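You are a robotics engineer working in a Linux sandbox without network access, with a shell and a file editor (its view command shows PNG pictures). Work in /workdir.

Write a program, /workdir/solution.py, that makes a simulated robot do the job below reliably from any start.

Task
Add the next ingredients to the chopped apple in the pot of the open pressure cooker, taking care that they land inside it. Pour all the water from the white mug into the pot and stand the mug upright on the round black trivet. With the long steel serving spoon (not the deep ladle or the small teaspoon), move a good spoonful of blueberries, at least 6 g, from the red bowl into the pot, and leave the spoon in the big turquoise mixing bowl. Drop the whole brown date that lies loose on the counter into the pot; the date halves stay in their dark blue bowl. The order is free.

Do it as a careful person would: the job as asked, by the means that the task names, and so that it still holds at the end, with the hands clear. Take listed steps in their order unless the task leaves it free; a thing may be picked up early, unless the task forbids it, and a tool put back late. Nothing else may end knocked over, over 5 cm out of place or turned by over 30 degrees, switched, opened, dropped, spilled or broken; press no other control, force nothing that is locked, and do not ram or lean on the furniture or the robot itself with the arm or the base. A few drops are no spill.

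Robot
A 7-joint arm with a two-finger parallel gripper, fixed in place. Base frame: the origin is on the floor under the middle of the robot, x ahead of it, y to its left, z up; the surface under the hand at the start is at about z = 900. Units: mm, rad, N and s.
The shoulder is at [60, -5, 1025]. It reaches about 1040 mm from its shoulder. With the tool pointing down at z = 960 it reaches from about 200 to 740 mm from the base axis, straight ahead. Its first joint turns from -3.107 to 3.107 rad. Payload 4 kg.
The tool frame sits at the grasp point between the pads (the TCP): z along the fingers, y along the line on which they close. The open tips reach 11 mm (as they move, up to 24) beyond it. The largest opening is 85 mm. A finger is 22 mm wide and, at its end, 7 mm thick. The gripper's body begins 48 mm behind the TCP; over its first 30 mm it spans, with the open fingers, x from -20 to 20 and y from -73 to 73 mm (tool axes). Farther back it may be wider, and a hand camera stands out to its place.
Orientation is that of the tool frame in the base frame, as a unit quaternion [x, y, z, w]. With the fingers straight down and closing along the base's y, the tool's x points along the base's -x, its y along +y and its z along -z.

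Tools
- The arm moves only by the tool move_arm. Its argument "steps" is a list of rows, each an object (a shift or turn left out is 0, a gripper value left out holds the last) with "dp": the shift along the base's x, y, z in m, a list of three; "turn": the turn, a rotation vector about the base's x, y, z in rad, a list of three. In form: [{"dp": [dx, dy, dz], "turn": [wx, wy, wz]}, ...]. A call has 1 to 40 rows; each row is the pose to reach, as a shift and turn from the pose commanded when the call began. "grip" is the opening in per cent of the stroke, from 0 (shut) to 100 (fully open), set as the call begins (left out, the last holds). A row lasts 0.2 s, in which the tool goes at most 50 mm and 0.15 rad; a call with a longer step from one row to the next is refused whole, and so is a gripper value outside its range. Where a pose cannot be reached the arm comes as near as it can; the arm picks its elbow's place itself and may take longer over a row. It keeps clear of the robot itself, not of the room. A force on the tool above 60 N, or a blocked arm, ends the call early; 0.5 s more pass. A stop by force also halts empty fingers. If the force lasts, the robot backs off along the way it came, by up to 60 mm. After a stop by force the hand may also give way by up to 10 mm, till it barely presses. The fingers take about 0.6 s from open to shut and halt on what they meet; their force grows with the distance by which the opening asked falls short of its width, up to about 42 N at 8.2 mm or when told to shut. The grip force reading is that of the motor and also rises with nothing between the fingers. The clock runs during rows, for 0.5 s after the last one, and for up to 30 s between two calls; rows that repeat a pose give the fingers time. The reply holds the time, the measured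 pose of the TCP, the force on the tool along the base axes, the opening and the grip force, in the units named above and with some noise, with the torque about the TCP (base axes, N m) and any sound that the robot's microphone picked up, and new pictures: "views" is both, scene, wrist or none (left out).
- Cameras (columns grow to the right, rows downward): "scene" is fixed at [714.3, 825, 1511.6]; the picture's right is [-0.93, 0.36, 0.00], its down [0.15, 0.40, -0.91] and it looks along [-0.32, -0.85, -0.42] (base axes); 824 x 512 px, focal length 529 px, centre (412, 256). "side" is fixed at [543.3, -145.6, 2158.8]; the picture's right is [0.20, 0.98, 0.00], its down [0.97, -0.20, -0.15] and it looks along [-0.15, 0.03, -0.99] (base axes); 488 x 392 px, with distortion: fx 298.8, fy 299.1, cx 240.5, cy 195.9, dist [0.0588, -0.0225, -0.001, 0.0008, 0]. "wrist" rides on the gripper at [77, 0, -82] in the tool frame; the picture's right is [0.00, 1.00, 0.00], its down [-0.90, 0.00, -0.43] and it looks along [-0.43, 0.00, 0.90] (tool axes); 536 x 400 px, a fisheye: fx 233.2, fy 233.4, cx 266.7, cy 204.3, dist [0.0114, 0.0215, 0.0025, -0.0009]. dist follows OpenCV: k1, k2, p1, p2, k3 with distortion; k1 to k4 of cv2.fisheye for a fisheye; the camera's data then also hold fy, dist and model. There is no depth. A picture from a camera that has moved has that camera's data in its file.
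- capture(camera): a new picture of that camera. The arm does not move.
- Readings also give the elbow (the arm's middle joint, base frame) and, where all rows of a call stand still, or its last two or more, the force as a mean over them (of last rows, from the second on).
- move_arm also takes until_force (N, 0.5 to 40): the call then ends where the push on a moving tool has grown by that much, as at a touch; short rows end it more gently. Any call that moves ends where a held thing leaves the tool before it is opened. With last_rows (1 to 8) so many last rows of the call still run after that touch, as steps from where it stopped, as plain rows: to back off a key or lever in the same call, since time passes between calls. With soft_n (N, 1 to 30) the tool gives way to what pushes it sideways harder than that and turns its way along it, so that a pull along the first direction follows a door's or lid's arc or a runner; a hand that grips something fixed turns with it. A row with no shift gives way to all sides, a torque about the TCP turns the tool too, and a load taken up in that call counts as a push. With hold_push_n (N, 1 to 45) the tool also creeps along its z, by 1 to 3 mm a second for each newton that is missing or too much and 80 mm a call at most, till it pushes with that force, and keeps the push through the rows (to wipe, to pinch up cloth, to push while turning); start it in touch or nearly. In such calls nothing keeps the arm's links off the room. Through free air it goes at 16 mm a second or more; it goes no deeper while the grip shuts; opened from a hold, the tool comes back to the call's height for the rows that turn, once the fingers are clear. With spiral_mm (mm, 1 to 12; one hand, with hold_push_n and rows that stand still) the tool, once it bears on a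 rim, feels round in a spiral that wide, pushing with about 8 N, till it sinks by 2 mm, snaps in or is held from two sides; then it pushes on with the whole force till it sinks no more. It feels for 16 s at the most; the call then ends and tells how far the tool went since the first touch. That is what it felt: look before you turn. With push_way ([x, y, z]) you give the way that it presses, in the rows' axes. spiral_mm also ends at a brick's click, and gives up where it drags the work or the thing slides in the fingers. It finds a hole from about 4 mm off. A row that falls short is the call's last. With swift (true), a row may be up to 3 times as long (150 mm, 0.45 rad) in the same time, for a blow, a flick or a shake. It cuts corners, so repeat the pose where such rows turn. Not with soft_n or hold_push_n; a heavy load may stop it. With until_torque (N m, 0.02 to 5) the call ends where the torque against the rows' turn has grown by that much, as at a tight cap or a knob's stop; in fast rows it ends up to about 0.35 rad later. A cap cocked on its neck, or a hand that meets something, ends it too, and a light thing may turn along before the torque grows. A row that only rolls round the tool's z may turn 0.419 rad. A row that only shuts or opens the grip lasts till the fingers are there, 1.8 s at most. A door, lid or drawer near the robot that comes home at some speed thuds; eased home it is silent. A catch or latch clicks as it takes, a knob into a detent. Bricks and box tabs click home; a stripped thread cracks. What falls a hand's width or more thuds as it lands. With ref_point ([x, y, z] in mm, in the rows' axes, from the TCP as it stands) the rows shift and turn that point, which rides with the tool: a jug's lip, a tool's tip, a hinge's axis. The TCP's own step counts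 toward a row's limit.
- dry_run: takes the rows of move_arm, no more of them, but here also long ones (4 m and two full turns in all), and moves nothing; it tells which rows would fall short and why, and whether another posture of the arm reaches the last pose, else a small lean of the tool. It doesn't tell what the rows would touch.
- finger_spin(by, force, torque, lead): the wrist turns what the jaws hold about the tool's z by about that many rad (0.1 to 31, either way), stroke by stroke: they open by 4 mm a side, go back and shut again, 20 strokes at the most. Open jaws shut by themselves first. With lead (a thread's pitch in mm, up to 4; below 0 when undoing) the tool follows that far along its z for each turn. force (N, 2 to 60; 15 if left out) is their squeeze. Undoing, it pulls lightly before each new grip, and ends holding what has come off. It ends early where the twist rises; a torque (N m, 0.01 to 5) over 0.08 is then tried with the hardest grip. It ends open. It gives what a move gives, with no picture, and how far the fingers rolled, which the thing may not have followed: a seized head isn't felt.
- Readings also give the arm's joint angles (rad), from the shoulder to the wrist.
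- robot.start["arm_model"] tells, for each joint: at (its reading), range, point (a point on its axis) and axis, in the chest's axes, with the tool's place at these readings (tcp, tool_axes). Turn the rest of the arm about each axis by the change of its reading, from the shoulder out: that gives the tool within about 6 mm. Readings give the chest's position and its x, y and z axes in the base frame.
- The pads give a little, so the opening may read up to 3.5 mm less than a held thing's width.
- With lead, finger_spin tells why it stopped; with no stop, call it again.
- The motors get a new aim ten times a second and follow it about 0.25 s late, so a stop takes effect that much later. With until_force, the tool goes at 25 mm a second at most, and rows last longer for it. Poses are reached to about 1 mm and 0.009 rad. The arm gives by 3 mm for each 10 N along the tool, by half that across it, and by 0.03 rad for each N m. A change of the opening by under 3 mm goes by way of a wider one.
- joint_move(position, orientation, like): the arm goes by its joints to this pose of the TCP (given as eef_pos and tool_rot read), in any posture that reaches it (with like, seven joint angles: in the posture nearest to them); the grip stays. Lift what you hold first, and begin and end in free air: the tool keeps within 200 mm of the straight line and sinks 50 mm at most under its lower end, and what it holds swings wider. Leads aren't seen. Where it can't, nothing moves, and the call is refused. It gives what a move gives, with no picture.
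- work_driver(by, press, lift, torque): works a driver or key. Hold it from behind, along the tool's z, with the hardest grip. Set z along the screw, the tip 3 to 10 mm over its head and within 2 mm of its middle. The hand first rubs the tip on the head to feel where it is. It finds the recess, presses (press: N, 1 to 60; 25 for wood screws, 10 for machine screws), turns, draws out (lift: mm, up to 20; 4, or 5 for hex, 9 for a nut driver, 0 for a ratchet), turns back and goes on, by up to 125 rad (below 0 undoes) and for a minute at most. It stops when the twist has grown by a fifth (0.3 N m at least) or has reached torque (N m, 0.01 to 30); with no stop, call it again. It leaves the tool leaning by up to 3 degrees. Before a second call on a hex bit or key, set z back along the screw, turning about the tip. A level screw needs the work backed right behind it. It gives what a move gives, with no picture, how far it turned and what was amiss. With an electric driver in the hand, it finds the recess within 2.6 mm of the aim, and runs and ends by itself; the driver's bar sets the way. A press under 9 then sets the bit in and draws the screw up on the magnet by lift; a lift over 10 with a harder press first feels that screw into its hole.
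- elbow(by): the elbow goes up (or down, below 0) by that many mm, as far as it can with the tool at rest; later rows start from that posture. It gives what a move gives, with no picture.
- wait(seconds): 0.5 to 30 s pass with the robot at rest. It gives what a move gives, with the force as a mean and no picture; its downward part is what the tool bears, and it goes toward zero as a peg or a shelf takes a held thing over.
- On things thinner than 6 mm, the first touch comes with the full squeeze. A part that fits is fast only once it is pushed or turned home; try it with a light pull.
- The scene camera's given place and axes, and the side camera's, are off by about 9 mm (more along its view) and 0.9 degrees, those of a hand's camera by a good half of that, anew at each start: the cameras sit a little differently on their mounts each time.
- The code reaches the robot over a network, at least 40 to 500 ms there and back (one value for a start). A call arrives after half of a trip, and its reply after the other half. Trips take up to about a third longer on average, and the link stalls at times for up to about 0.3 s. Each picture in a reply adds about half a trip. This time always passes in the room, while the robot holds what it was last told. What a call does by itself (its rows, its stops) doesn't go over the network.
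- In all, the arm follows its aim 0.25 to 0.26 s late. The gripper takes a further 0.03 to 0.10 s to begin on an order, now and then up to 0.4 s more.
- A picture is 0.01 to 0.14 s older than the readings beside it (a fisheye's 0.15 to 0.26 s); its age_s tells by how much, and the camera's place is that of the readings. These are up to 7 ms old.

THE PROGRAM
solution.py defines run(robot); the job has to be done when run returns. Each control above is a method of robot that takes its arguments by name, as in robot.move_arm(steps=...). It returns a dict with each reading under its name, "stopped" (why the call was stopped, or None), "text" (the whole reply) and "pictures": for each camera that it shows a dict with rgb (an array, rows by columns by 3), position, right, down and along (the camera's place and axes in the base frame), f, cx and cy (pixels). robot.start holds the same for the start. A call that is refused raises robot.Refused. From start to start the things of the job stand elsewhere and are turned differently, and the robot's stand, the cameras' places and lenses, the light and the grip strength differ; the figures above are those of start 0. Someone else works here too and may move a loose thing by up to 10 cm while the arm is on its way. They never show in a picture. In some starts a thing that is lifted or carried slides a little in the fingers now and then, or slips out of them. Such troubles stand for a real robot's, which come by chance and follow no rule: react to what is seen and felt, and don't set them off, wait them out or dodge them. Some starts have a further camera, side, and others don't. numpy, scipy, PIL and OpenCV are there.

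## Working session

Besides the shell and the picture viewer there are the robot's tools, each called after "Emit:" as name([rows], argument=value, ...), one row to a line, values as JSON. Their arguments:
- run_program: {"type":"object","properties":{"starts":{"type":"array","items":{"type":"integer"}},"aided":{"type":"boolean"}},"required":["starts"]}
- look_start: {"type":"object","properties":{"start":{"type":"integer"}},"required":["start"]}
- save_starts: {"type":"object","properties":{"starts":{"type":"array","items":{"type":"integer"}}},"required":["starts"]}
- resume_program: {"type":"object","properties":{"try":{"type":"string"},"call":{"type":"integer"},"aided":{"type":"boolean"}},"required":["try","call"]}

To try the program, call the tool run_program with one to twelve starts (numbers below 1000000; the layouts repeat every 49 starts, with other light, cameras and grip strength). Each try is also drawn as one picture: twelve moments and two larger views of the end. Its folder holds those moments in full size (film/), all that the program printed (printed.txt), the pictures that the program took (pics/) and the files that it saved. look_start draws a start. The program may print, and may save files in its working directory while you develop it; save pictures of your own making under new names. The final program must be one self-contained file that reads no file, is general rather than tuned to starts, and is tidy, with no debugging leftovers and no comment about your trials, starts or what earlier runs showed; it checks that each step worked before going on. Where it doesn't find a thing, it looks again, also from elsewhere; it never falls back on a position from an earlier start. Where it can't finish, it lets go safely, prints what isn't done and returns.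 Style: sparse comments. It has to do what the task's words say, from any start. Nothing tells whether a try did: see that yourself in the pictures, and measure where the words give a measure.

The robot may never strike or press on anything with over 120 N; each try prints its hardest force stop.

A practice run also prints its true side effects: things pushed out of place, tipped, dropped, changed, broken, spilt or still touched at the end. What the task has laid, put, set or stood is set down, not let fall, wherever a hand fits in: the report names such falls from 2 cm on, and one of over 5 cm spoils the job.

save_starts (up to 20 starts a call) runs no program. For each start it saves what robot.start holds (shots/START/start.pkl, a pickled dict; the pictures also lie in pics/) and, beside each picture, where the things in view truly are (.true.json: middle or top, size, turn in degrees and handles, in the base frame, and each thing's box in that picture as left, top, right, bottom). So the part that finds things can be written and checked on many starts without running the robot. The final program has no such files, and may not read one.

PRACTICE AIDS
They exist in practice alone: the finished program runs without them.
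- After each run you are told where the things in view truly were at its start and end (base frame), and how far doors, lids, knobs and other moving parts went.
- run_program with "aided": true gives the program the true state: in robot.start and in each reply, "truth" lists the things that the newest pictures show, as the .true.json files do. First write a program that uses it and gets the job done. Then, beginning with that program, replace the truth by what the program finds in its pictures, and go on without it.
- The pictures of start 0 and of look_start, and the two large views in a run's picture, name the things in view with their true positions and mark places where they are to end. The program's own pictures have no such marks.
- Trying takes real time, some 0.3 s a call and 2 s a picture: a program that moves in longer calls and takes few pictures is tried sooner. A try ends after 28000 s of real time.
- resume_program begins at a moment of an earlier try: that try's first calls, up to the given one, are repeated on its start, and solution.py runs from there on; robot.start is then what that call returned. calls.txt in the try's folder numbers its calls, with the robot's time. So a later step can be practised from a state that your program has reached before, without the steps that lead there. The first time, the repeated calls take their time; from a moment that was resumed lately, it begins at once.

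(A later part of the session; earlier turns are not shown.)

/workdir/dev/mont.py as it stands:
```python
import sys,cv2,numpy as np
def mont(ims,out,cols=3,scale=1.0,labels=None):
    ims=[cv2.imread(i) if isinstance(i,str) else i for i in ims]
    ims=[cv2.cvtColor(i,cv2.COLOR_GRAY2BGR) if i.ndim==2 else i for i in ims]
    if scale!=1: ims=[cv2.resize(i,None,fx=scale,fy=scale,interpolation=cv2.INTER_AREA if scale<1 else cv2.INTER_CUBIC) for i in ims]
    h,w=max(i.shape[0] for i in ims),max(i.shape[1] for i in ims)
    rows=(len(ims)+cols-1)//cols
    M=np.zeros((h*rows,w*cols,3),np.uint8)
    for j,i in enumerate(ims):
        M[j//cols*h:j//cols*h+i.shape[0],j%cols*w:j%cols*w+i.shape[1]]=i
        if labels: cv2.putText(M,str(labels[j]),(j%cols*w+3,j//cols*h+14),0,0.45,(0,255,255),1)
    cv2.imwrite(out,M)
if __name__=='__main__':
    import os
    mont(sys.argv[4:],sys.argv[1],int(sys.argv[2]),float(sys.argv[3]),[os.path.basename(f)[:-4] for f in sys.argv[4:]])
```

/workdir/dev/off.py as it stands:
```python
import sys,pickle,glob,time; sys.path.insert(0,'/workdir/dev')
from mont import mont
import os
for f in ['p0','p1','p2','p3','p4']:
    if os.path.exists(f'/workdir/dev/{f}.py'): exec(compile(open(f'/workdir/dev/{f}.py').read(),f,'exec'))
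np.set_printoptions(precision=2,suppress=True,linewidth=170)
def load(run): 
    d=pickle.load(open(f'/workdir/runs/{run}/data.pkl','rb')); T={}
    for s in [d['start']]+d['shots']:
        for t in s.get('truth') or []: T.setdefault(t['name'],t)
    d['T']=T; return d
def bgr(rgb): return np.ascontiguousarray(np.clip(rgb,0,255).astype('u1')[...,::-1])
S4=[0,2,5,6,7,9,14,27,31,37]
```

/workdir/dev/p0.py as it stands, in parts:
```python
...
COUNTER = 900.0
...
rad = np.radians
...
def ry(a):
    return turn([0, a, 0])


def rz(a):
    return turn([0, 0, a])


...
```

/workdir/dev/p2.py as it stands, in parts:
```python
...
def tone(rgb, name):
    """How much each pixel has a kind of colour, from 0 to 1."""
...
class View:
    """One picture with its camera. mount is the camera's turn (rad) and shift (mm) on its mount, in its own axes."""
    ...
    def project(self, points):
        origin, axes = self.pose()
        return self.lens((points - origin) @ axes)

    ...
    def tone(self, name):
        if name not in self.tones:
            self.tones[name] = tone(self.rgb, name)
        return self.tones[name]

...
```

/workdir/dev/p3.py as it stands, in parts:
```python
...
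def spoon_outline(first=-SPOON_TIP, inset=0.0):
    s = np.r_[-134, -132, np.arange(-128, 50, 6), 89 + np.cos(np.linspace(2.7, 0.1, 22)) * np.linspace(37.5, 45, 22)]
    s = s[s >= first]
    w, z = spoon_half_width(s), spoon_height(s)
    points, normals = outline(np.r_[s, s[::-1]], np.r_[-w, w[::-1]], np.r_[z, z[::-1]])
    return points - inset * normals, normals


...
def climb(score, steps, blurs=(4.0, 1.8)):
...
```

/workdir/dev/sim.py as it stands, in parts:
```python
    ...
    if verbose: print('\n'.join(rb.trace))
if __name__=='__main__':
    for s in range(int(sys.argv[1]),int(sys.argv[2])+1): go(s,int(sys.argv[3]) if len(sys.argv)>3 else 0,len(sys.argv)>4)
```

```bash
cd /workdir; grep -n "" runs/024_start26/log.txt | sed -n '95,175p' | cut -c1-230; cat dev/sh.py
```

```text
95:  #93 move t189 p[448.4, 102.8, 1105.2] h69 l25 b0 F[0.6, 0.2, -0.5] M[-0.07, 0.01, 0.0] w34.2 f0.0 q[-0.1, 0.1, -0.1, 1.7, -0.4, 1.3, 1.4] 
96:  #94 join t193 p[411.5, 132.7, 1125.1] h33 l21 b-0 F[-0.2, -0.7, -0.9] M[0.01, -0.01, 0.02] w34.2 f0.0 q[0.3, -0.1, -0.0, 1.8, -0.1, 1.1, 0.3] 
97:  #95 join t197 p[373.4, 156.4, 1145.2] h-4 l17 b-0 F[0.7, -0.3, 0.5] M[0.03, 0.0, 0.0] w34.2 f0.1 q[0.5, -0.1, -0.1, 1.7, 0.2, 1.3, -0.7] 
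98:  #96 join t200 p[347.5, 168.3, 1158.7] h-29 l15 b0 F[1.2, -0.1, 0.6] M[0.05, 0.02, 0.01] w34.2 f0.0 q[0.6, -0.0, -0.1, 1.6, 0.2, 1.5, -1.3] 
99:  #97 move t201 p[347.5, 168.5, 1158.6] h-30 l15 b-0 F[-0.3, 0.0, 0.0] M[0.01, 0.01, 0.01] w34.2 f0.0 q[0.6, -0.0, -0.1, 1.6, 0.3, 1.5, -1.3] 
100:  #99 move t204 p[346.9, 168.7, 1265.0] h-30 l15 b-0 F[-0.2, 0.2, -0.4] M[-0.02, 0.04, -0.01] w34.2 f0.1 q[0.6, 0.0, -0.1, 1.2, 0.3, 1.9, -1.2] 
101:  #100 join t208 p[378.5, 99.3, 1218.3] h10 l15 b0 F[-0.9, 0.0, 0.4] M[-0.01, -0.02, 0.02] w34.2 f0.0 q[0.4, -0.1, 0.0, 1.5, 0.0, 1.5, -0.2] 
102:  #101 join t212 p[392.7, 24.5, 1169.9] h51 l15 b0 F[0.3, -0.3, 0.5] M[-0.01, 0.01, 0.02] w34.2 f0.0 q[-0.1, -0.1, 0.1, 1.6, -0.2, 1.5, 1.0] 
103:  #102 join t214 p[393.8, 5.5, 1158.2] h61 l15 b-0 F[0.9, 0.7, -0.5] M[-0.02, -0.01, 0.04] w34.2 f0.1 q[-0.1, -0.0, 0.1, 1.6, -0.2, 1.5, 1.3] 
104:  #103 move t216 p[393.1, 7.2, 1159.5] h61 l15 b-0 F[0.6, 0.1, -0.3] M[-0.02, 0.03, -0.02] w34.2 f0.0 q[-0.1, -0.0, 0.1, 1.6, -0.2, 1.5, 1.3] 
105:  #105 move t219 p[392.5, 6.7, 1263.2] h61 l15 b-0 F[0.1, -0.3, -0.3] M[0.0, -0.01, -0.01] w34.2 f0.1 q[-0.1, 0.0, 0.1, 1.2, -0.3, 1.9, 1.2] 
106:  #106 join t222 p[195.6, -309.8, 1289.0] h-47 l8 b0 F[0.6, 0.1, -0.7] M[0.02, 0.01, -0.01] w34.2 f0.2 q[-1.0, 0.0, 0.3, 1.0, -0.1, 1.9, 0.4] 
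107:  #107 join t225 p[0.6, -334.8, 1300.4] h-100 l5 b0 F[-0.5, -0.2, 0.3] M[0.0, -0.02, 0.01] w34.2 f0.0 q[-1.7, 0.1, 0.1, 0.9, -0.0, 2.0, 0.0] 
108:  #108 move t227 p[0.9, -334.3, 1299.2] h-100 l5 b-0 F[0.2, 0.6, -1.1] M[-0.05, 0.0, -0.01] w34.2 f0.0 q[-1.7, 0.1, 0.1, 0.9, -0.0, 2.0, 0.0] 
109:  #110 join t230 p[230.2, -294.2, 1300.0] h-60 l5 b-0 F[0.1, 0.8, 0.1] M[0.01, 0.05, 0.01] w34.2 f0.0 q[-1.1, 0.1, 0.0, 0.9, -0.0, 2.0, 0.0] 
110:  #111 move t231 p[229.8, -294.4, 1300.1] h-60 l5 b-0 F[0.9, 0.6, 0.4] M[0.0, 0.01, 0.01] w34.2 f0.1 q[-1.0, 0.1, 0.0, 0.9, 0.0, 2.0, 0.0] 
111:TROUBLE the spoon was not found
112:  #114 move t237 p[229.8, -294.4, 1300.1] h-60 l5 b-0 F[-0.3, 0.5, 0.0] M[0.01, -0.01, 0.02] w34.2 f0.0 q[-1.0, 0.1, 0.0, 0.9, 0.0, 2.0, 0.0] 
113:  #115 move t239 p[230.5, -294.7, 1300.3] h-60 l5 b0 F[0.0, 0.6, -0.6] M[0.03, 0.01, -0.02] w34.2 f0.0 q[-1.1, 0.1, 0.0, 0.9, -0.0, 2.0, 0.0] 
114:  #117 join t242 p[379.8, -116.4, 1300.1] h-20 l5 b-0 F[0.5, -0.5, -0.1] M[0.0, 0.0, 0.01] w34.2 f0.1 q[-0.4, 0.1, -0.1, 0.9, 0.0, 2.0, -0.0] 
115:  #118 move t243 p[379.5, -116.8, 1300.1] h-20 l5 b-0 F[0.2, 0.6, 0.0] M[0.01, 0.01, 0.02] w34.2 f0.1 q[-0.4, 0.1, -0.1, 0.9, 0.0, 2.0, -0.0] 
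116:  #120 join t246 p[379.3, 116.9, 1299.8] h20 l5 b-0 F[0.5, 0.3, 0.5] M[0.02, -0.02, 0.03] w34.2 f0.0 q[0.3, 0.1, -0.0, 0.9, 0.0, 2.0, -0.0] 
117:  #121 move t248 p[379.4, 115.1, 1300.9] h20 l5 b0 F[0.7, -0.6, -0.1] M[-0.03, 0.01, 0.06] w34.2 f0.1 q[0.3, 0.1, -0.0, 0.9, -0.0, 2.0, 0.0] 
118:  #123 join t251 p[229.5, 294.9, 1299.2] h60 l5 b0 F[1.2, 0.7, -0.2] M[-0.02, 0.04, -0.03] w34.2 f0.0 q[1.0, 0.1, -0.1, 0.9, 0.0, 2.0, -0.0] 
119:  #124 move t252 p[230.8, 294.1, 1300.5] h60 l5 b0 F[-0.7, -0.3, 0.3] M[0.02, 0.01, -0.02] w34.2 f0.1 q[1.0, 0.1, -0.1, 0.9, 0.0, 2.0, 0.0] 
120:  #126 join t254 p[246.8, 300.8, 1307.4] h58 l17 b-0 F[-0.6, 0.2, -0.2] M[-0.05, -0.03, 0.0] w34.2 f0.1 q[0.9, -0.0, -0.1, 1.1, -0.0, 1.8, 0.0] 
121:  #127 join t256 p[261.6, 306.5, 1313.6] h57 l30 b0 F[0.3, 1.0, 0.4] M[0.0, 0.01, 0.0] w34.2 f0.0 q[1.0, -0.2, 0.0, 1.3, -0.0, 1.5, 0.0] 
122:  #128 join t258 p[277.9, 311.2, 1319.8] h55 l42 b-0 F[0.0, 0.9, 0.6] M[-0.01, -0.02, -0.01] w34.2 f0.0 q[1.0, -0.3, 0.0, 1.5, 0.0, 1.2, -0.0] 
123:  #129 move t259 p[277.8, 311.4, 1319.7] h55 l42 b-0 F[0.6, 0.5, -0.5] M[0.03, 0.01, 0.0] w34.2 f0.1 q[1.0, -0.3, 0.0, 1.5, 0.0, 1.2, -0.0] 
124:  #131 join t262 p[427.4, 97.7, 1320.1] h15 l42 b0 F[0.3, -0.3, 1.3] M[0.02, 0.0, 0.03] w34.2 f0.1 q[0.3, -0.3, 0.0, 1.5, -0.0, 1.2, 0.0] 
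125:  #132 move t264 p[427.0, 98.2, 1319.8] h15 l42 b-0 F[-0.5, 0.2, 0.0] M[-0.03, 0.0, 0.02] w34.2 f0.1 q[0.3, -0.3, -0.0, 1.5, -0.0, 1.2, 0.0] 
126:  #134 join t267 p[404.1, -161.0, 1319.9] h-25 l42 b0 F[0.4, 0.2, 0.2] M[-0.04, 0.02, 0.03] w34.2 f0.1 q[-0.4, -0.3, 0.0, 1.5, -0.0, 1.2, 0.0] 
127:  #135 move t268 p[404.5, -160.5, 1320.2] h-25 l42 b-0 F[-0.1, -0.2, -0.8] M[0.04, -0.01, -0.02] w34.2 f0.0 q[-0.4, -0.3, -0.0, 1.5, 0.0, 1.2, -0.0] 
128:REFUSED joint_move it found no way there; nothing moved
129:  dry every row is in reach
130:  #138 move t272 p[189.2, -357.0, 1318.3] h-70 l42 b-0 F[0.2, -1.0, 0.3] M[-0.03, -0.04, 0.0] w34.2 f0.1 q[-0.6, -0.3, 0.3, 1.5, 0.3, 1.3, -0.2] 
131:  #139 move t273 p[191.0, -356.9, 1321.3] h-70 l42 b0 F[-0.3, -0.2, 0.1] M[0.02, 0.03, -0.01] w34.2 f0.0 q[-0.6, -0.3, 0.3, 1.5, 0.3, 1.3, -0.3] 
132:TROUBLE the spoon was not found
133:  #142 move t280 p[190.9, -356.9, 1321.3] h-70 l42 b0 F[0.1, -0.5, -0.9] M[-0.02, 0.0, 0.02] w34.2 f0.1 q[-0.6, -0.3, 0.3, 1.5, 0.3, 1.3, -0.3] 
134:  #143 join t284 p[92.2, -358.4, 1310.9] h-85 l24 b0 F[0.1, -0.1, 0.4] M[0.03, 0.01, 0.03] w34.2 f0.2 q[-1.4, -0.1, 0.1, 1.2, 0.0, 1.7, -0.0] 
135:  #144 join t286 p[0.7, -334.3, 1300.3] h-100 l5 b0 F[-0.1, 0.5, -0.2] M[0.04, 0.0, 0.01] w34.2 f0.1 q[-1.7, 0.1, 0.1, 0.9, -0.0, 2.0, 0.0] 
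136:  #145 move t288 p[1.1, -334.8, 1300.1] h-100 l5 b0 F[-1.3, -1.0, 0.2] M[-0.03, -0.01, 0.03] w34.2 f0.1 q[-1.7, 0.1, 0.1, 0.9, -0.0, 2.0, 0.0] 
137:  #147 join t291 p[230.3, -294.1, 1300.2] h-60 l5 b-0 F[-0.4, -0.1, 1.6] M[0.02, 0.0, 0.01] w34.2 f0.0 q[-1.1, 0.1, -0.0, 0.9, 0.0, 2.0, -0.0] 
138:  #148 move t292 p[229.0, -295.3, 1300.2] h-60 l5 b0 F[0.7, 0.4, -0.3] M[0.02, -0.04, -0.01] w34.2 f0.0 q[-1.1, 0.1, -0.0, 0.9, -0.0, 2.0, 0.0] 
139:  #150 join t295 p[379.8, -116.1, 1300.3] h-20 l5 b-0 F[-1.0, 0.5, -0.3] M[0.0, 0.04, 0.0] w34.2 f0.0 q[-0.4, 0.1, -0.0, 0.9, 0.0, 2.0, -0.0] 
140:  #151 move t297 p[379.6, -116.5, 1300.3] h-20 l5 b0 F[0.6, -0.2, -1.0] M[-0.03, 0.0, 0.0] w34.2 f0.1 q[-0.4, 0.1, -0.0, 0.9, 0.0, 2.0, 0.0] 
141:  #153 join t300 p[379.5, 116.5, 1299.9] h20 l5 b0 F[-0.2, -0.3, -0.2] M[0.01, -0.03, -0.03] w34.2 f0.1 q[0.3, 0.1, -0.1, 0.9, 0.0, 2.0, -0.0] 
142:  #154 move t301 p[379.1, 115.6, 1300.0] h20 l5 b0 F[0.2, -0.2, 0.0] M[-0.01, 0.01, 0.0] w34.2 f0.1 q[0.3, 0.1, -0.1, 0.9, 0.0, 2.0, -0.0] 
143:  #156 join t304 p[230.0, 294.5, 1300.3] h60 l5 b-0 F[0.0, -0.3, -0.4] M[0.01, 0.04, 0.0] w34.2 f0.1 q[1.0, 0.1, -0.1, 0.9, 0.0, 2.0, -0.0] 
144:  #157 move t306 p[229.6, 294.1, 1299.4] h60 l5 b0 F[-0.5, -1.1, -0.4] M[0.01, 0.02, 0.01] w34.2 f0.0 q[1.0, 0.1, -0.1, 0.9, 0.0, 2.0, -0.0] 
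145:  #159 join t308 p[245.1, 300.7, 1306.5] h58 l17 b0 F[0.6, 0.3, 0.2] M[-0.01, -0.03, -0.02] w34.2 f0.0 q[0.9, -0.0, -0.1, 1.1, -0.0, 1.8, 0.0] 
146:  #160 join t309 p[260.9, 306.3, 1313.4] h57 l30 b0 F[-0.8, -1.3, -0.2] M[0.01, 0.03, 0.01] w34.2 f0.0 q[1.0, -0.2, 0.0, 1.3, 0.0, 1.5, -0.0] 
147:  #161 join t311 p[278.2, 311.2, 1320.1] h55 l42 b0 F[0.0, -1.2, 0.3] M[-0.04, 0.0, 0.01] w34.2 f0.0 q[1.0, -0.3, 0.0, 1.5, 0.0, 1.2, -0.0] 
148:  #162 move t312 p[278.1, 311.3, 1320.1] h55 l42 b0 F[1.0, 0.1, 0.0] M[-0.03, -0.03, -0.02] w34.2 f0.1 q[1.0, -0.3, 0.0, 1.5, 0.0, 1.2, -0.0] 
149:  #164 join t316 p[427.0, 98.0, 1320.1] h15 l42 b0 F[-0.5, 0.0, -0.5] M[0.02, 0.03, -0.04] w34.2 f0.0 q[0.3, -0.3, 0.0, 1.5, -0.0, 1.2, 0.0] 
150:  #165 move t317 p[426.6, 98.4, 1320.0] h15 l42 b-0 F[0.0, -0.4, -0.4] M[-0.01, 0.01, -0.03] w34.2 f0.0 q[0.2, -0.3, -0.0, 1.5, -0.0, 1.2, 0.0] 
151:  #167 join t320 p[404.3, -160.3, 1319.6] h-25 l42 b-0 F[0.0, 1.2, -1.1] M[0.02, -0.02, 0.02] w34.2 f0.2 q[-0.4, -0.3, 0.0, 1.5, 0.0, 1.2, 0.0] 
152:  #168 move t322 p[404.0, -161.1, 1320.7] h-25 l42 b0 F[-0.5, 0.2, 0.9] M[0.0, -0.02, -0.02] w34.2 f0.0 q[-0.4, -0.3, 0.0, 1.5, -0.0, 1.2, 0.0] 
153:REFUSED joint_move it found no way there; nothing moved
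154:  dry every row is in reach
155:  #171 move t325 p[190.5, -357.3, 1320.8] h-70 l42 b0 F[0.7, -0.4, 0.4] M[-0.01, -0.04, 0.0] w34.2 f0.0 q[-0.6, -0.3, 0.3, 1.5, 0.3, 1.3, -0.3] 
156:  #172 move t326 p[190.3, -357.3, 1319.8] h-70 l42 b-0 F[0.5, 0.4, 0.7] M[-0.01, 0.01, 0.0] w34.2 f0.2 q[-0.6, -0.3, 0.3, 1.5, 0.3, 1.3, -0.3] 
157:TROUBLE the spoon was not found
158:  #175 move t333 p[190.4, -357.3, 1319.7] h-70 l42 b-0 F[0.2, -0.5, -0.4] M[0.0, 0.0, 0.03] w34.2 f0.1 q[-0.6, -0.3, 0.3, 1.5, 0.3, 1.3, -0.3] 
159:  #176 join t337 p[91.2, -359.0, 1309.6] h-85 l24 b0 F[-0.6, 0.4, -0.9] M[-0.01, 0.02, 0.01] w34.2 f0.0 q[-1.4, -0.1, 0.1, 1.2, 0.0, 1.6, -0.0] 
160:  #177 join t339 p[0.9, -334.8, 1299.9] h-100 l5 b0 F[-0.6, -0.6, 0.6] M[0.04, 0.01, 0.03] w34.2 f0.1 q[-1.7, 0.1, 0.1, 0.9, -0.0, 2.0, 0.0] 
161:  #178 move t341 p[0.6, -334.5, 1300.5] h-100 l5 b-0 F[0.1, -0.1, -0.1] M[-0.03, -0.03, 0.0] w34.2 f0.0 q[-1.7, 0.1, 0.1, 0.9, -0.0, 2.0, 0.0] 
162:  #180 join t344 p[230.3, -294.2, 1300.1] h-60 l5 b-0 F[0.0, 0.6, -0.3] M[0.01, 0.0, -0.01] w34.2 f0.0 q[-1.1, 0.1, -0.1, 0.9, 0.0, 2.0, -0.0] 
163:  #181 move t345 p[229.3, -295.2, 1300.1] h-60 l5 b-0 F[0.0, 0.3, -1.3] M[0.01, 0.01, 0.03] w34.2 f0.2 q[-1.1, 0.1, -0.1, 0.9, 0.0, 2.0, 0.0] 
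164:  #183 join t348 p[380.0, -116.2, 1300.1] h-20 l5 b-0 F[0.1, 0.5, 0.4] M[0.0, -0.01, -0.03] w34.2 f0.1 q[-0.4, 0.1, -0.1, 0.9, 0.0, 2.0, -0.0] 
165:  #184 move t350 p[379.0, -116.0, 1300.2] h-20 l5 b0 F[-0.5, 0.1, -0.4] M[-0.02, 0.01, -0.02] w34.2 f0.0 q[-0.4, 0.1, -0.1, 0.9, 0.0, 2.0, 0.0] 
166:  #186 join t353 p[379.7, 115.8, 1300.4] h20 l5 b0 F[-0.6, 0.4, 0.0] M[0.03, -0.02, 0.0] w34.2 f0.1 q[0.3, 0.1, -0.1, 0.9, 0.0, 2.0, -0.0] 
167:  #187 move t354 p[378.5, 116.7, 1300.2] h20 l5 b0 F[-0.3, 0.6, 0.4] M[0.0, -0.02, 0.01] w34.2 f0.1 q[0.3, 0.1, -0.1, 0.9, 0.0, 2.0, -0.0] 
168:  #189 join t357 p[229.6, 294.2, 1300.1] h60 l5 b-0 F[-0.3, -0.1, -0.6] M[0.03, -0.02, 0.01] w34.2 f0.0 q[1.0, 0.1, -0.1, 0.9, 0.0, 2.0, -0.0] 
169:  #190 move t359 p[230.0, 294.2, 1299.9] h60 l5 b0 F[-0.4, -0.4, -0.4] M[0.02, 0.0, 0.01] w34.2 f0.1 q[1.0, 0.1, -0.1, 0.9, 0.0, 2.0, -0.0] 
170:  #192 join t361 p[245.7, 300.1, 1306.6] h59 l17 b0 F[-0.6, -1.0, 0.1] M[0.0, 0.02, 0.01] w34.2 f0.0 q[0.9, -0.0, -0.1, 1.1, -0.0, 1.8, 0.0] 
171:  #193 join t362 p[262.0, 306.5, 1313.5] h56 l30 b0 F[0.0, -0.5, 0.3] M[-0.02, 0.0, 0.03] w34.2 f0.0 q[1.0, -0.2, 0.0, 1.3, 0.0, 1.5, -0.0] 
172:  #194 join t364 p[277.9, 311.2, 1320.2] h55 l42 b-0 F[-0.7, 0.5, 0.0] M[0.01, 0.0, 0.01] w34.2 f0.1 q[1.0, -0.3, 0.0, 1.5, 0.0, 1.2, 0.0] 
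173:  #195 move t366 p[277.8, 311.3, 1320.3] h55 l42 b-0 F[0.3, -0.4, 0.4] M[0.01, 0.01, -0.03] w34.2 f0.1 q[1.0, -0.3, 0.0, 1.5, 0.0, 1.2, -0.0] 
174:  #197 join t369 p[427.0, 97.9, 1320.0] h15 l42 b0 F[0.7, -0.7, 0.2] M[0.0, 0.01, 0.01] w34.2 f0.1 q[0.3, -0.3, 0.0, 1.5, -0.0, 1.2, 0.0] 
175:  #198 move t370 p[427.1, 98.9, 1320.2] h15 l42 b-0 F[0.2, 0.7, 0.6] M[0.0, 0.0, -0.03] w34.2 f0.0 q[0.3, -0.3, -0.0, 1.5, 0.0, 1.2, -0.0] 
# sh.py run out cols scale call...   (call or a-b)
import sys,pickle; sys.path.insert(0,'/workdir/dev')
from mont import mont
import numpy as np
d=pickle.load(open(f'/workdir/runs/{sys.argv[1]}/data.pkl','rb'))
want=[]
for a in sys.argv[5:]:
    want+=list(range(int(a.split('-')[0]),int(a.split('-')[-1])+1))
S=[s for s in d['shots'] if s['call'] in want]
mont([np.ascontiguousarray(s['rgb'][...,::-1]) for s in S],'/workdir/v/'+sys.argv[2]+'.png',int(sys.argv[3]),float(sys.argv[4]),['%d %s'%(s['call'],s['tag']) for s in S])
```

```bash
cd /workdir; python3 dev/sh.py 024_start26 a 3 1.0 82 84 86 89 98 104; grep -c "slipped" runs/0*/log.txt | grep -v ":0"; grep -h "slipped" runs/0*/log.txt | sort | uniq -c
```

```text
runs/016_start12/log.txt:2
runs/017_start10/log.txt:1
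runs/017_start5/log.txt:1
runs/019_start27/log.txt:1
runs/019_start6/log.txt:1
runs/023_start17/log.txt:1
runs/023_start18/log.txt:1
runs/024_start23/log.txt:1
runs/024_start26/log.txt:1
      3 TROUBLE the mug slipped out
      7 TROUBLE the spoon slipped out
```

View /workdir/v/a.png

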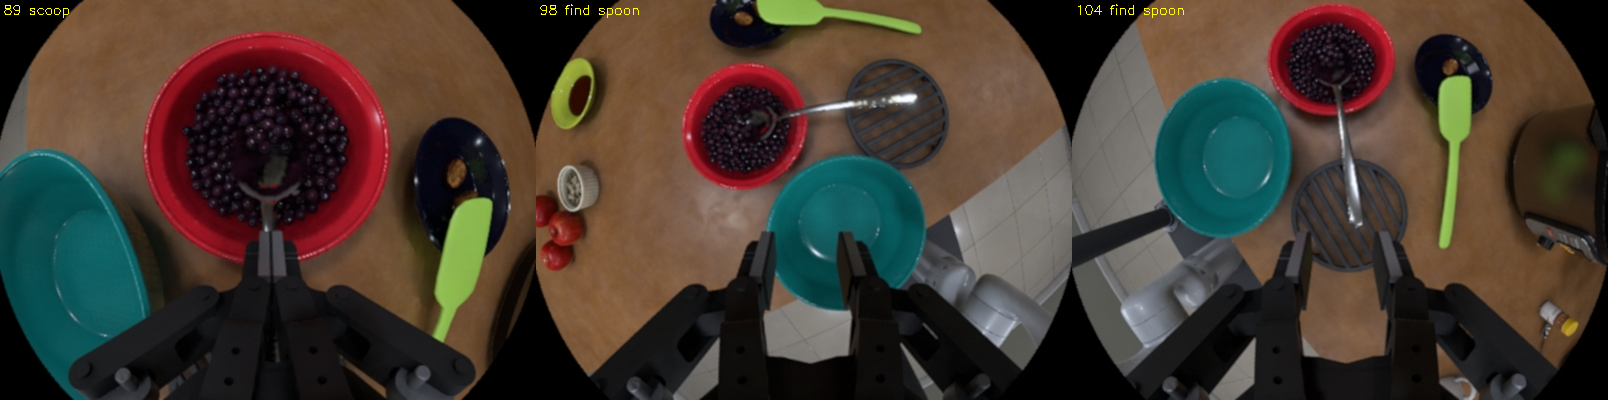

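```bash
cd /workdir; sed -n '78,94p' runs/024_start26/log.txt | cut -c1-260; for r in 016_start12 017_start10 017_start5 019_start6 023_start18; do echo == $r; grep -B4 -A1 "slipped" runs/$r/log.txt | cut -c1-200; done
```

```text
  #77 join t156 p[369.0, -167.5, 1039.7] h-37 l25 b-0 F[-0.1, 0.7, -0.5] M[0.03, 0.02, -0.01] w10.2 f38.6 q[-0.4, -0.2, 0.0, 2.1, 0.2, 0.7, -0.3] 
  #78 join t161 p[434.0, -43.1, 1038.7] h16 l25 b0 F[0.1, -0.1, -1.2] M[-0.05, 0.04, 0.0] w10.2 f38.7 q[-0.3, -0.1, 0.0, 2.1, -0.3, 0.8, 0.8] 
  #79 join t163 p[448.6, 104.9, 1039.0] h69 l26 b-0 F[0.3, 0.7, -1.3] M[-0.01, 0.01, -0.01] w10.2 f38.5 q[-0.1, 0.1, -0.1, 1.8, -0.5, 1.1, 1.5] 
  #80 move t165 p[447.6, 105.6, 1019.4] h69 l25 b0 F[0.1, 0.2, -1.0] M[-0.06, -0.01, 0.01] w10.2 f38.6 q[-0.1, 0.1, -0.0, 1.9, -0.5, 1.0, 1.5] 
SEEN near red bowl red bowl [480.4 187.3 900. ] yaw 0 score 0.80 err [ 0.4 -2.7] dyaw 90
HELD near red bowl spoon score 0.78 slide 2.0  | [-1. -1. -0.] dtilt 4 | [-0.  1. -0.] dtilt 4
  #82 move t168 p[447.3, 101.1, 1020.9] h69 l-5 b-0 F[0.5, 0.4, 0.4] M[0.0, -0.01, 0.01] w10.2 f38.5 q[0.3, 0.3, -0.0, 1.6, 0.1, 1.3, 0.9] 
SEEN scoop red bowl [479.6 191.8 900. ] yaw 0 score 0.40 err [-0.4  1.8] dyaw 90
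  #84 move t171 p[449.4, 105.0, 1053.9] h69 l-32 b0 F[0.7, -0.2, -1.5] M[0.01, 0.03, 0.01] w10.2 f38.9 q[0.5, 0.5, 0.0, 1.3, 0.3, 1.8, 0.7] 
SEEN scoop red bowl [479.6 188.9 900. ] yaw 0 score 0.65 err [-0.4 -1.1] dyaw 90
  #86 move t173 p[448.2, 101.5, 1032.7] h69 l-32 b0 F[0.0, 0.0, 0.3] M[0.1, -0.01, 0.07] w10.2 f39.0 q[0.5, 0.5, 0.0, 1.3, 0.3, 1.7, 0.7] 
  #87 move t177 p[451.8, 110.2, 988.5] h69 l29 b-0 F[0.5, -0.1, -0.1] M[0.0, 0.01, -0.02] w0.0 f31.2 q[-0.2, 0.2, -0.2, 2.0, -0.6, 0.9, 1.6] stopped in row 17: the held thing left the tool; the commanded pose is now the measured one
  #88 wait t178 p[451.8, 110.0, 988.4] h69 l29 b-0 F[-0.2, 0.2, -0.2] M[-0.03, 0.02, -0.01] w0.0 f31.3 q[-0.2, 0.2, -0.2, 2.0, -0.6, 0.9, 1.6] 
TROUBLE the spoon slipped out
  #90 move t180 p[451.8, 110.0, 988.5] h69 l29 b-0 F[-0.1, 0.0, -0.3] M[0.03, 0.03, 0.01] w34.2 f0.1 q[-0.2, 0.2, -0.2, 2.0, -0.6, 0.9, 1.6] 
  #91 move t186 p[448.4, 102.2, 1019.8] h69 l25 b-0 F[-1.0, 0.0, 0.1] M[0.0, -0.01, -0.01] w34.2 f0.1 q[-0.1, 0.1, -0.1, 1.9, -0.5, 1.0, 1.5] 
  #92 move t187 p[448.3, 102.3, 1019.5] h69 l25 b-0 F[0.4, -0.1, -0.5] M[0.02, 0.01, -0.02] w34.2 f0.0 q[-0.1, 0.1, -0.1, 1.9, -0.5, 1.0, 1.5] 
== 016_start12
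SEEN take spoon spoon [ 245.1 -254.4  900. ] yaw 75 score 0.60 err [1.1 0.6] dyaw 0
  #51 move t114 p[242.8, -258.5, 929.7] h75 l35 b-0 F[0.3, 0.5, 0.0] M[0.02, 0.04, -0.05] w10.5 f44.8 q[-1.3, 0.5, -0.0, 1.8, -0.3, 1.4, 2.7] 
  #52 move t117 p[243.8, -259.7, 969.4] h75 l35 b-0 F[0.3, -0.5, -0.5] M[0.02, 0.01, -0.01] w0.1 f36.5 q[-1.3, 0.5, -0.0, 1.7, -0.3, 1.5, 2.7] stopped in row 7: the held thing left the tool; the comma
  #53 wait t118 p[243.7, -259.6, 969.3] h75 l35 b-0 F[-0.8, 0.5, -0.1] M[0.01, 0.01, -0.01] w0.1 f35.8 q[-1.3, 0.5, -0.0, 1.7, -0.3, 1.5, 2.7] 
TROUBLE the spoon slipped out
  #55 move t120 p[243.7, -259.6, 969.3] h75 l35 b-0 F[0.3, -0.5, 0.4] M[0.01, 0.0, 0.03] w33.8 f0.1 q[-1.3, 0.5, -0.0, 1.7, -0.3, 1.5, 2.7] 
--
HELD scoop spoon score 0.79 slide 10.0  | [ 1. -1. -3.] dtilt -1 | [-3.  3. -5.] dtilt 2
  #143 move t286 p[577.0, 274.2, 1047.2] h127 l-22 b-0 F[0.4, 0.8, -0.8] M[-0.02, -0.06, -0.01] w9.9 f44.9 q[0.3, 0.9, -1.0, 0.9, 1.1, 1.8, 1.2] 
SEEN scoop red bowl [525.2 350.2 900. ] yaw 0 score 0.43 err [2.2 4.2] dyaw 90
  #145 move t288 p[580.4, 271.6, 1019.4] h127 l-21 b0 F[0.7, 0.4, 0.2] M[0.03, 0.07, -0.02] w0.1 f24.8 q[0.3, 0.9, -1.0, 1.0, 1.0, 1.7, 1.2] 
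TROUBLE the spoon slipped out
  #147 move t290 p[579.8, 271.7, 1019.2] h127 l-21 b0 F[-0.1, 0.0, -0.3] M[0.01, 0.02, 0.0] w34.0 f0.0 q[0.3, 0.9, -1.0, 1.0, 1.0, 1.7, 1.2] 
== 017_start10
HELD take mug mug score 0.76 slide 2.2  | [-1.  1. -1.] dtilt -0 | [ 0. -0. -0.] dtilt -0
  dry every row is in reach
  #133 move t260 p[388.5, -549.4, 1116.3] h-38 l55 b-0 F[-0.5, -0.4, 0.6] M[0.01, 0.02, 0.0] w0.2 f28.5 q[-1.2, 0.3, 0.1, 1.7, -1.1, 0.6, 1.4] stopped in row 7: the held thing left the tool; the comma
  #134 wait t261 p[388.9, -549.1, 1112.9] h-38 l55 b-0 F[0.5, -0.1, -0.3] M[0.0, -0.02, 0.02] w0.2 f29.0 q[-1.2, 0.3, 0.1, 1.7, -1.1, 0.6, 1.4] 
TROUBLE the mug slipped out
  #136 move t263 p[388.9, -549.1, 1112.8] h-38 l55 b-0 F[-0.2, -0.7, 0.0] M[-0.03, 0.02, 0.0] w85.0 f0.1 q[-1.2, 0.3, 0.1, 1.7, -1.1, 0.6, 1.4] 
== 017_start5
  #73 move t148 p[337.6, -281.0, 928.8] h99 l35 b0 F[-0.3, -0.1, 0.3] M[-0.01, 0.03, 0.0] w34.4 f0.0 q[-1.0, 0.7, -0.0, 1.4, -0.2, 1.6, 2.7] 
SEEN take spoon spoon [ 336.9 -277.4  900. ] yaw 99 score 0.59 err [-0.1  1.6] dyaw -0
  #75 move t150 p[337.5, -281.0, 929.2] h99 l35 b0 F[0.3, 0.4, -0.4] M[-0.01, 0.03, 0.01] w9.8 f43.7 q[-1.0, 0.7, -0.0, 1.4, -0.2, 1.6, 2.7] 
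  #76 move t152 p[337.3, -280.6, 969.0] h99 l35 b0 F[0.8, -0.3, -0.3] M[0.0, -0.01, 0.02] w0.0 f32.3 q[-1.0, 0.7, -0.1, 1.3, -0.2, 1.7, 2.7] 
TROUBLE the spoon slipped out
  #78 move t153 p[337.4, -280.6, 969.0] h99 l35 b0 F[-0.7, 0.0, -0.2] M[-0.01, -0.03, -0.02] w34.1 f0.0 q[-1.0, 0.7, -0.1, 1.3, -0.2, 1.7, 2.7] 
== 019_start6
  #72 move t147 p[50.5, -398.7, 928.2] h-135 l35 b0 F[-0.5, 0.9, -0.3] M[-0.04, -0.03, 0.04] w33.9 f0.0 q[-1.1, 0.3, 0.1, 2.2, 1.0, 0.7, -2.0] 
SEEN take spoon spoon [  48.1 -402.4  900. ] yaw 225 score 0.77 err [-0.9  0.6] dyaw 0
  #74 move t148 p[50.8, -399.2, 928.3] h-135 l35 b0 F[0.0, -0.1, 0.2] M[0.01, -0.04, -0.02] w10.5 f24.3 q[-1.1, 0.3, 0.1, 2.2, 1.0, 0.7, -2.0] 
  #75 move t150 p[51.2, -400.7, 968.6] h-135 l35 b0 F[-0.2, -0.6, -0.2] M[0.03, 0.0, -0.01] w0.0 f18.8 q[-1.1, 0.2, 0.0, 2.2, 0.9, 0.8, -1.8] 
TROUBLE the spoon slipped out
  #77 move t152 p[51.2, -400.6, 968.4] h-135 l35 b0 F[-0.8, 0.0, 0.7] M[0.02, -0.01, 0.0] w33.9 f0.1 q[-1.1, 0.2, 0.0, 2.2, 0.9, 0.8, -1.8] 
== 023_start18
SEEN take spoon spoon [ 294.1 -293.7  900. ] yaw 78 score 0.68 err [0.1 0.3] dyaw 0
  #139 move t264 p[293.0, -295.7, 929.0] h78 l35 b-0 F[-0.1, 0.3, 0.1] M[-0.01, -0.02, 0.01] w10.7 f31.2 q[-1.2, 0.6, -0.0, 1.5, -0.3, 1.5, 2.7] 
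  #140 move t266 p[293.1, -295.6, 969.9] h78 l35 b-0 F[-0.1, -0.4, 0.4] M[0.01, -0.01, 0.02] w0.0 f24.5 q[-1.2, 0.6, -0.0, 1.5, -0.3, 1.6, 2.6] stopped in row 7: the held thing left the tool; the comm
  #141 wait t267 p[293.1, -295.5, 969.7] h78 l35 b-0 F[1.0, 0.2, -0.4] M[-0.01, -0.03, 0.01] w0.0 f24.3 q[-1.2, 0.6, -0.0, 1.5, -0.3, 1.6, 2.6] 
TROUBLE the spoon slipped out
  #143 move t268 p[293.1, -295.6, 969.7] h78 l35 b-0 F[-0.8, -0.3, -0.3] M[-0.01, -0.02, -0.01] w34.0 f0.1 q[-1.2, 0.6, -0.0, 1.5, -0.3, 1.6, 2.6] 
```

```bash
cd /workdir; cat > dev/f1.py <<'EOF'
from off import *
def edge_score(view, colour, points, normals, blur):
    pixels = view.project(points)
    across = view.project(points + normals) - pixels
    across *= blur / (np.linalg.norm(across, axis=-1, keepdims=True) + 1e-9)
    def read(image, where):
        return ndimage.map_coordinates(image, [where[..., 1], where[..., 0]], order=1)
    seen = read(view.open, pixels)
    step = read(view.tone(colour), pixels - across) - read(view.tone(colour), pixels + across)
    return (step * seen).sum(-1) / np.maximum(seen.sum(-1), 0.4 * seen.shape[-1])

def fallen(views, p, yaw, N=60000, seed=0):
    points, normals = spoon_outline()
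    def scores(x, blur, every=1):
        R = Rotation.from_euler('ZY', x[:, 3:] / 100).as_matrix().transpose(0, 2, 1)
        return np.mean([edge_score(v, 'steel', x[:, None, :3] + points[::every] @ R, normals[::every] @ R, blur) for v in views], axis=0)
    tries = np.random.default_rng(seed).uniform([p[0]-55, p[1]-55, COUNTER, 100*yaw-45, -50], [p[0]+55, p[1]+55, p[2]+10, 100*yaw+45, 80], (N, 5))
    t0=time.time(); s=scores(tries,5,4); print('coarse',time.time()-t0, np.sort(s)[-5:])
    fits=[]
    for t in tries[np.argsort(s)[-10:]]:
        x,sc=climb(lambda x, blur: scores((t + x)[None], blur)[0], [4.]*5)
        fits.append((sc,t+x))
    print(time.time()-t0)
    for sc,x in sorted(fits,key=lambda f:-f[0]): print('%.3f'%sc, x[:3], np.degrees(x[3:]/100))
    return max(fits,key=lambda f:f[0])
if __name__=='__main__':
    d=load('024_start26'); S={s['call']:s for s in d['shots']}
    views=[View(S[c],S[c]['mount'],S[c]['width']) for c in (98,104)]
    for t in S[98]['truth']:
        if 'serving' in t['name']: print(t)
    for seed in range(3): sc,x=fallen(views,np.array([452,110,975.]),rad(69),seed=seed)
    R=rz(x[3]/100)@ry(x[4]/100); print('centre',x[:3]+R@[0,0,10.8])
    ims=[]
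    for v in views:
        im=cv2.resize(bgr(v.rgb),None,fx=2,fy=2)
        for u in v.project(x[:3]+spoon_outline()[0]@R.T): cv2.circle(im,(int(2*u[0]+.5),int(2*u[1]+.5)),1,(0,255,0),-1)
        ims+= [im, cv2.resize(bgr(np.dstack([v.tone('steel')*255]*3)),None,fx=2,fy=2)]
    mont(ims,'/workdir/v/a.png',2,0.8)
EOF
cd dev; python3 f1.py
```

```text
{'name': 'serving spoon', 'centre': [446.0, 96.0, 954.0], 'size': [268.0, 57.0, 21.0], 'yaw': 69.0, 'tilt': 17, 'foot_top_z': [904.0, 1004.0], 'handles': [[433.0, 62.0, 964.0]]}
coarse 1.4063081741333008 [0.35 0.36 0.38 0.4  0.41]
2.679044246673584
0.262 [448.    96.73 931.55] [ 80.29 -31.24]
0.251 [458.24 123.78 940.79] [67.54 13.04]
0.251 [459.64 127.21 913.21] [73.35  7.67]
0.247 [456.31 120.52 922.81] [73.14  7.15]
0.240 [459.29 126.8  941.21] [67.   15.81]
0.235 [453.36 117.89 931.09] [72.76  8.43]
0.230 [452.89 114.96 944.57] [69.38 10.59]
0.215 [454.65 118.08 933.18] [70.06  9.44]
0.214 [439.78  79.53 941.67] [73.61  1.68]
0.179 [478.39 158.17 909.77] [64.19 28.28]
coarse 1.3980064392089844 [0.37 0.37 0.37 0.37 0.37]
3.1007368564605713
0.256 [459.26 124.   912.13] [74.09  4.58]
0.255 [458.5  123.04 914.46] [74.06  5.02]
0.252 [459.7 127.6 914. ] [73.25  8.31]
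0.237 [448.95  91.89 911.97] [ 81.24 -24.8 ]
0.237 [457.26 130.14 927.55] [71.59 15.58]
0.236 [455.66 127.42 930.85] [71.72 14.38]
0.231 [463.95 137.7  909.5 ] [69.85 19.26]
0.215 [454.67 118.1  933.09] [70.07  9.42]
0.210 [468.13 139.48 925.28] [65.34 21.99]
0.182 [446.9   99.56 960.91] [67.51  3.43]
coarse 1.2126500606536865 [0.37 0.37 0.37 0.37 0.38]
2.512849807739258
0.256 [458.66 123.36 913.43] [74.05  4.53]
0.252 [459.64 127.26 913.29] [73.35  7.92]
0.252 [458.81 126.97 917.43] [73.05  9.52]
0.252 [458.83 126.97 917.41] [73.05  9.51]
0.251 [457.97 124.02 942.85] [67.32 13.93]
0.223 [459.13 126.98 936.03] [67.41 18.7 ]
0.219 [440.91  90.62 940.59] [ 84.21 -31.52]
0.219 [440.94  90.69 940.45] [ 84.19 -31.6 ]
0.215 [442.01  82.55 933.26] [74.02  2.29]
0.214 [439.41  79.26 941.14] [73.8   1.89]
centre [458.9  124.18 924.19]
```

View /workdir/v/a.png

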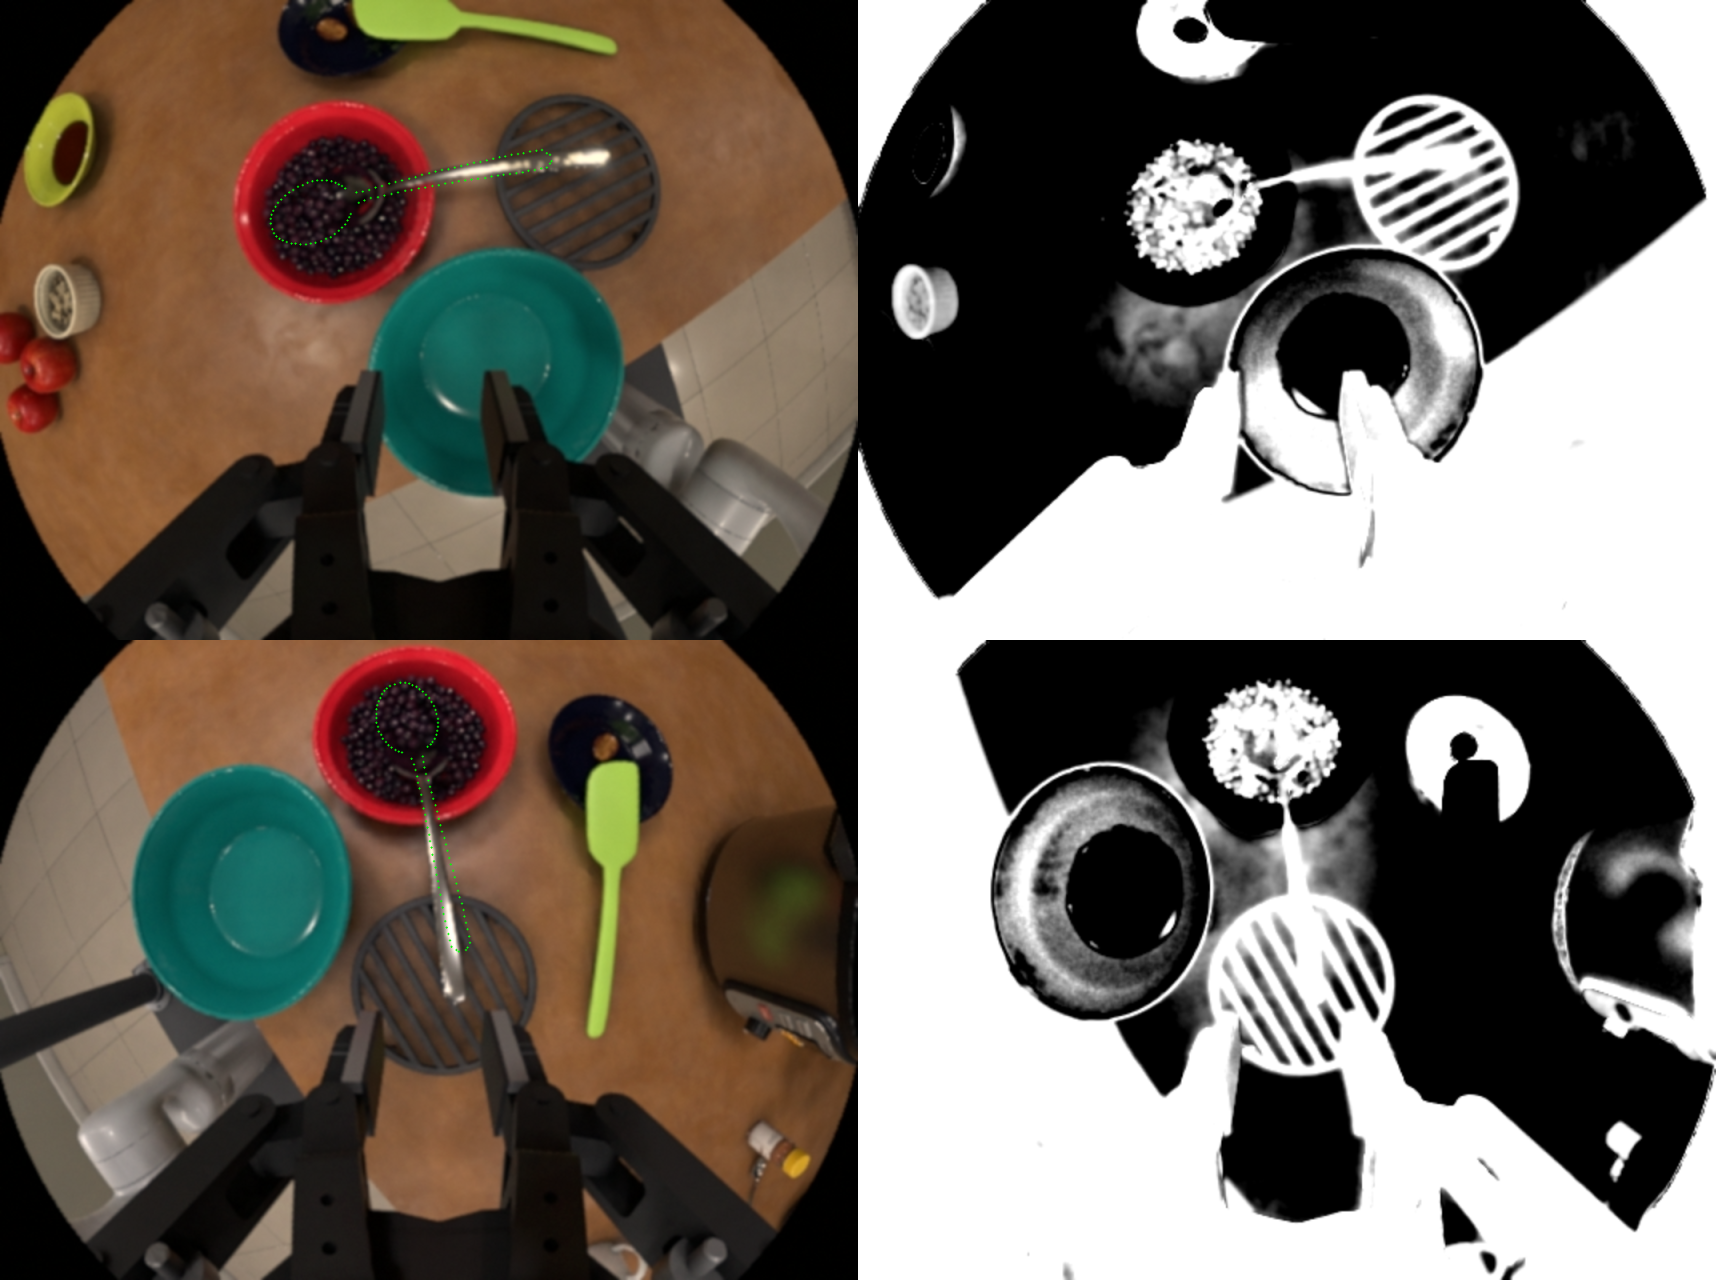

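```bash
cd /workdir; cat > dev/f2.py <<'EOF'
from off import *
from f1 import edge_score
def contrast(view, image, points, normals, blur):
    pixels = view.project(points)
    across = view.project(points + normals) - pixels
    across *= blur / np.linalg.norm(across, axis=-1, keepdims=True)
    inner, outer = (cv2.remap(image, (pixels + side * across).astype(np.float32), None, cv2.INTER_LINEAR) for side in (-1, 1))
    return np.tanh(np.linalg.norm(inner - outer, axis=-1)).mean(-1)
def fallen(views, p, yaw, kind, N=30000, seed=0, show=3):
    points, normals = spoon_outline()
    if kind[0]=='h': k=points[:,0]<50; points,normals=points[k],normals[k]
    ims=[np.log(cv2.GaussianBlur(v.rgb, (0, 0), 0.7) + 15) / 0.7 for v in views]
    def scores(x, blur, every=1):
        R = Rotation.from_euler('ZY', x[:, 3:] / 100).as_matrix().transpose(0, 2, 1)
        P,Nn=x[:, None, :3] + points[::every] @ R, normals[::every] @ R
        s=0
        if 'w' in kind: s=s+np.mean([edge_score(v, 'white', P,Nn, blur) for v in views], axis=0)
        if 'c' in kind: s=s+np.mean([contrast(v, im, P,Nn, blur) for v,im in zip(views,ims)], axis=0)
        return s
    tries = np.random.default_rng(seed).uniform([p[0]-45, p[1]-45, COUNTER, 100*yaw-35, -50], [p[0]+45, p[1]+45, p[2]+10, 100*yaw+35, 80], (N, 5))
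    t0=time.time(); s=scores(tries,5,3)
    fits=[]
    for t in tries[np.argsort(s)[-15:]]:
        x,sc=climb(lambda x, blur: scores((t + x)[None], blur)[0], [8.]*5)
        fits.append((sc,t+x))
    for sc,x in sorted(fits,key=lambda f:-f[0])[:show]: print(kind,seed,'%.3f'%sc, x[:3]+rz(x[3]/100)@ry(x[4]/100)@[0,0,10.8], np.degrees(x[3:]/100),'%.1fs'%(time.time()-t0))
    return max(fits,key=lambda f:f[0])
if __name__=='__main__':
    d=load('024_start26'); S={s['call']:s for s in d['shots']}
    views=[View(S[c],S[c]['mount'],S[c]['width']) for c in (98,104)]
    for kind in ('w','c','wc','hw','hc','hwc'):
        for seed in range(2): sc,x=fallen(views,np.array([452,110,975.]),rad(69),kind,seed=seed,show=2)
EOF
cd dev; python3 f2.py
```

```text
w 0 0.323 [433.15  67.5  959.6 ] [74.14 -6.58] 2.9s
w 0 0.323 [433.14  67.48 959.51] [74.14 -6.56] 2.9s
w 1 0.323 [433.15  67.5  959.62] [74.14 -6.58] 2.6s
w 1 0.322 [433.17  67.32 959.17] [74.06 -6.02] 2.6s
c 0 0.705 [443.99  92.35 947.07] [69.64 17.67] 1.9s
c 0 0.692 [439.83  84.86 958.73] [71.28 -3.11] 1.9s
c 1 0.685 [447.5   80.84 920.1 ] [65.32 28.06] 1.5s
c 1 0.667 [446.07  77.14 916.74] [64.84 34.15] 1.5s
wc 0 1.019 [442.21  91.35 951.49] [70.45 14.15] 3.5s
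wc 0 1.014 [441.33  85.78 954.34] [70.11  8.1 ] 3.5s
wc 1 1.020 [442.28  91.19 951.01] [70.47 13.93] 3.5s
wc 1 1.007 [443.18  90.9  957.48] [69.82  7.65] 3.5s
hw 0 0.556 [433.18  67.41 959.32] [74.13 -6.53] 2.2s
hw 0 0.556 [433.19  67.4  959.19] [74.13 -6.49] 2.2s
hw 1 0.544 [435.01  72.44 959.92] [73.28 -3.43] 2.8s
hw 1 0.540 [435.78  73.85 955.77] [73.1  -1.31] 2.8s
hc 0 0.805 [443.87  89.91 947.96] [69.4  13.35] 1.8s
hc 0 0.805 [443.84  90.17 948.69] [69.49 13.33] 1.8s
hc 1 0.805 [443.86  89.61 947.32] [69.4  13.45] 1.9s
hc 1 0.805 [443.84  89.74 947.38] [69.44 13.55] 1.9s
hwc 0 1.290 [440.92  84.71 951.64] [70.22  9.7 ] 3.3s
hwc 0 1.289 [440.68  85.34 953.63] [70.42  9.1 ] 3.3s
hwc 1 1.289 [441.01  84.87 951.79] [70.18  9.82] 3.3s
hwc 1 1.288 [440.5   85.54 954.66] [70.47  8.53] 3.3s
```

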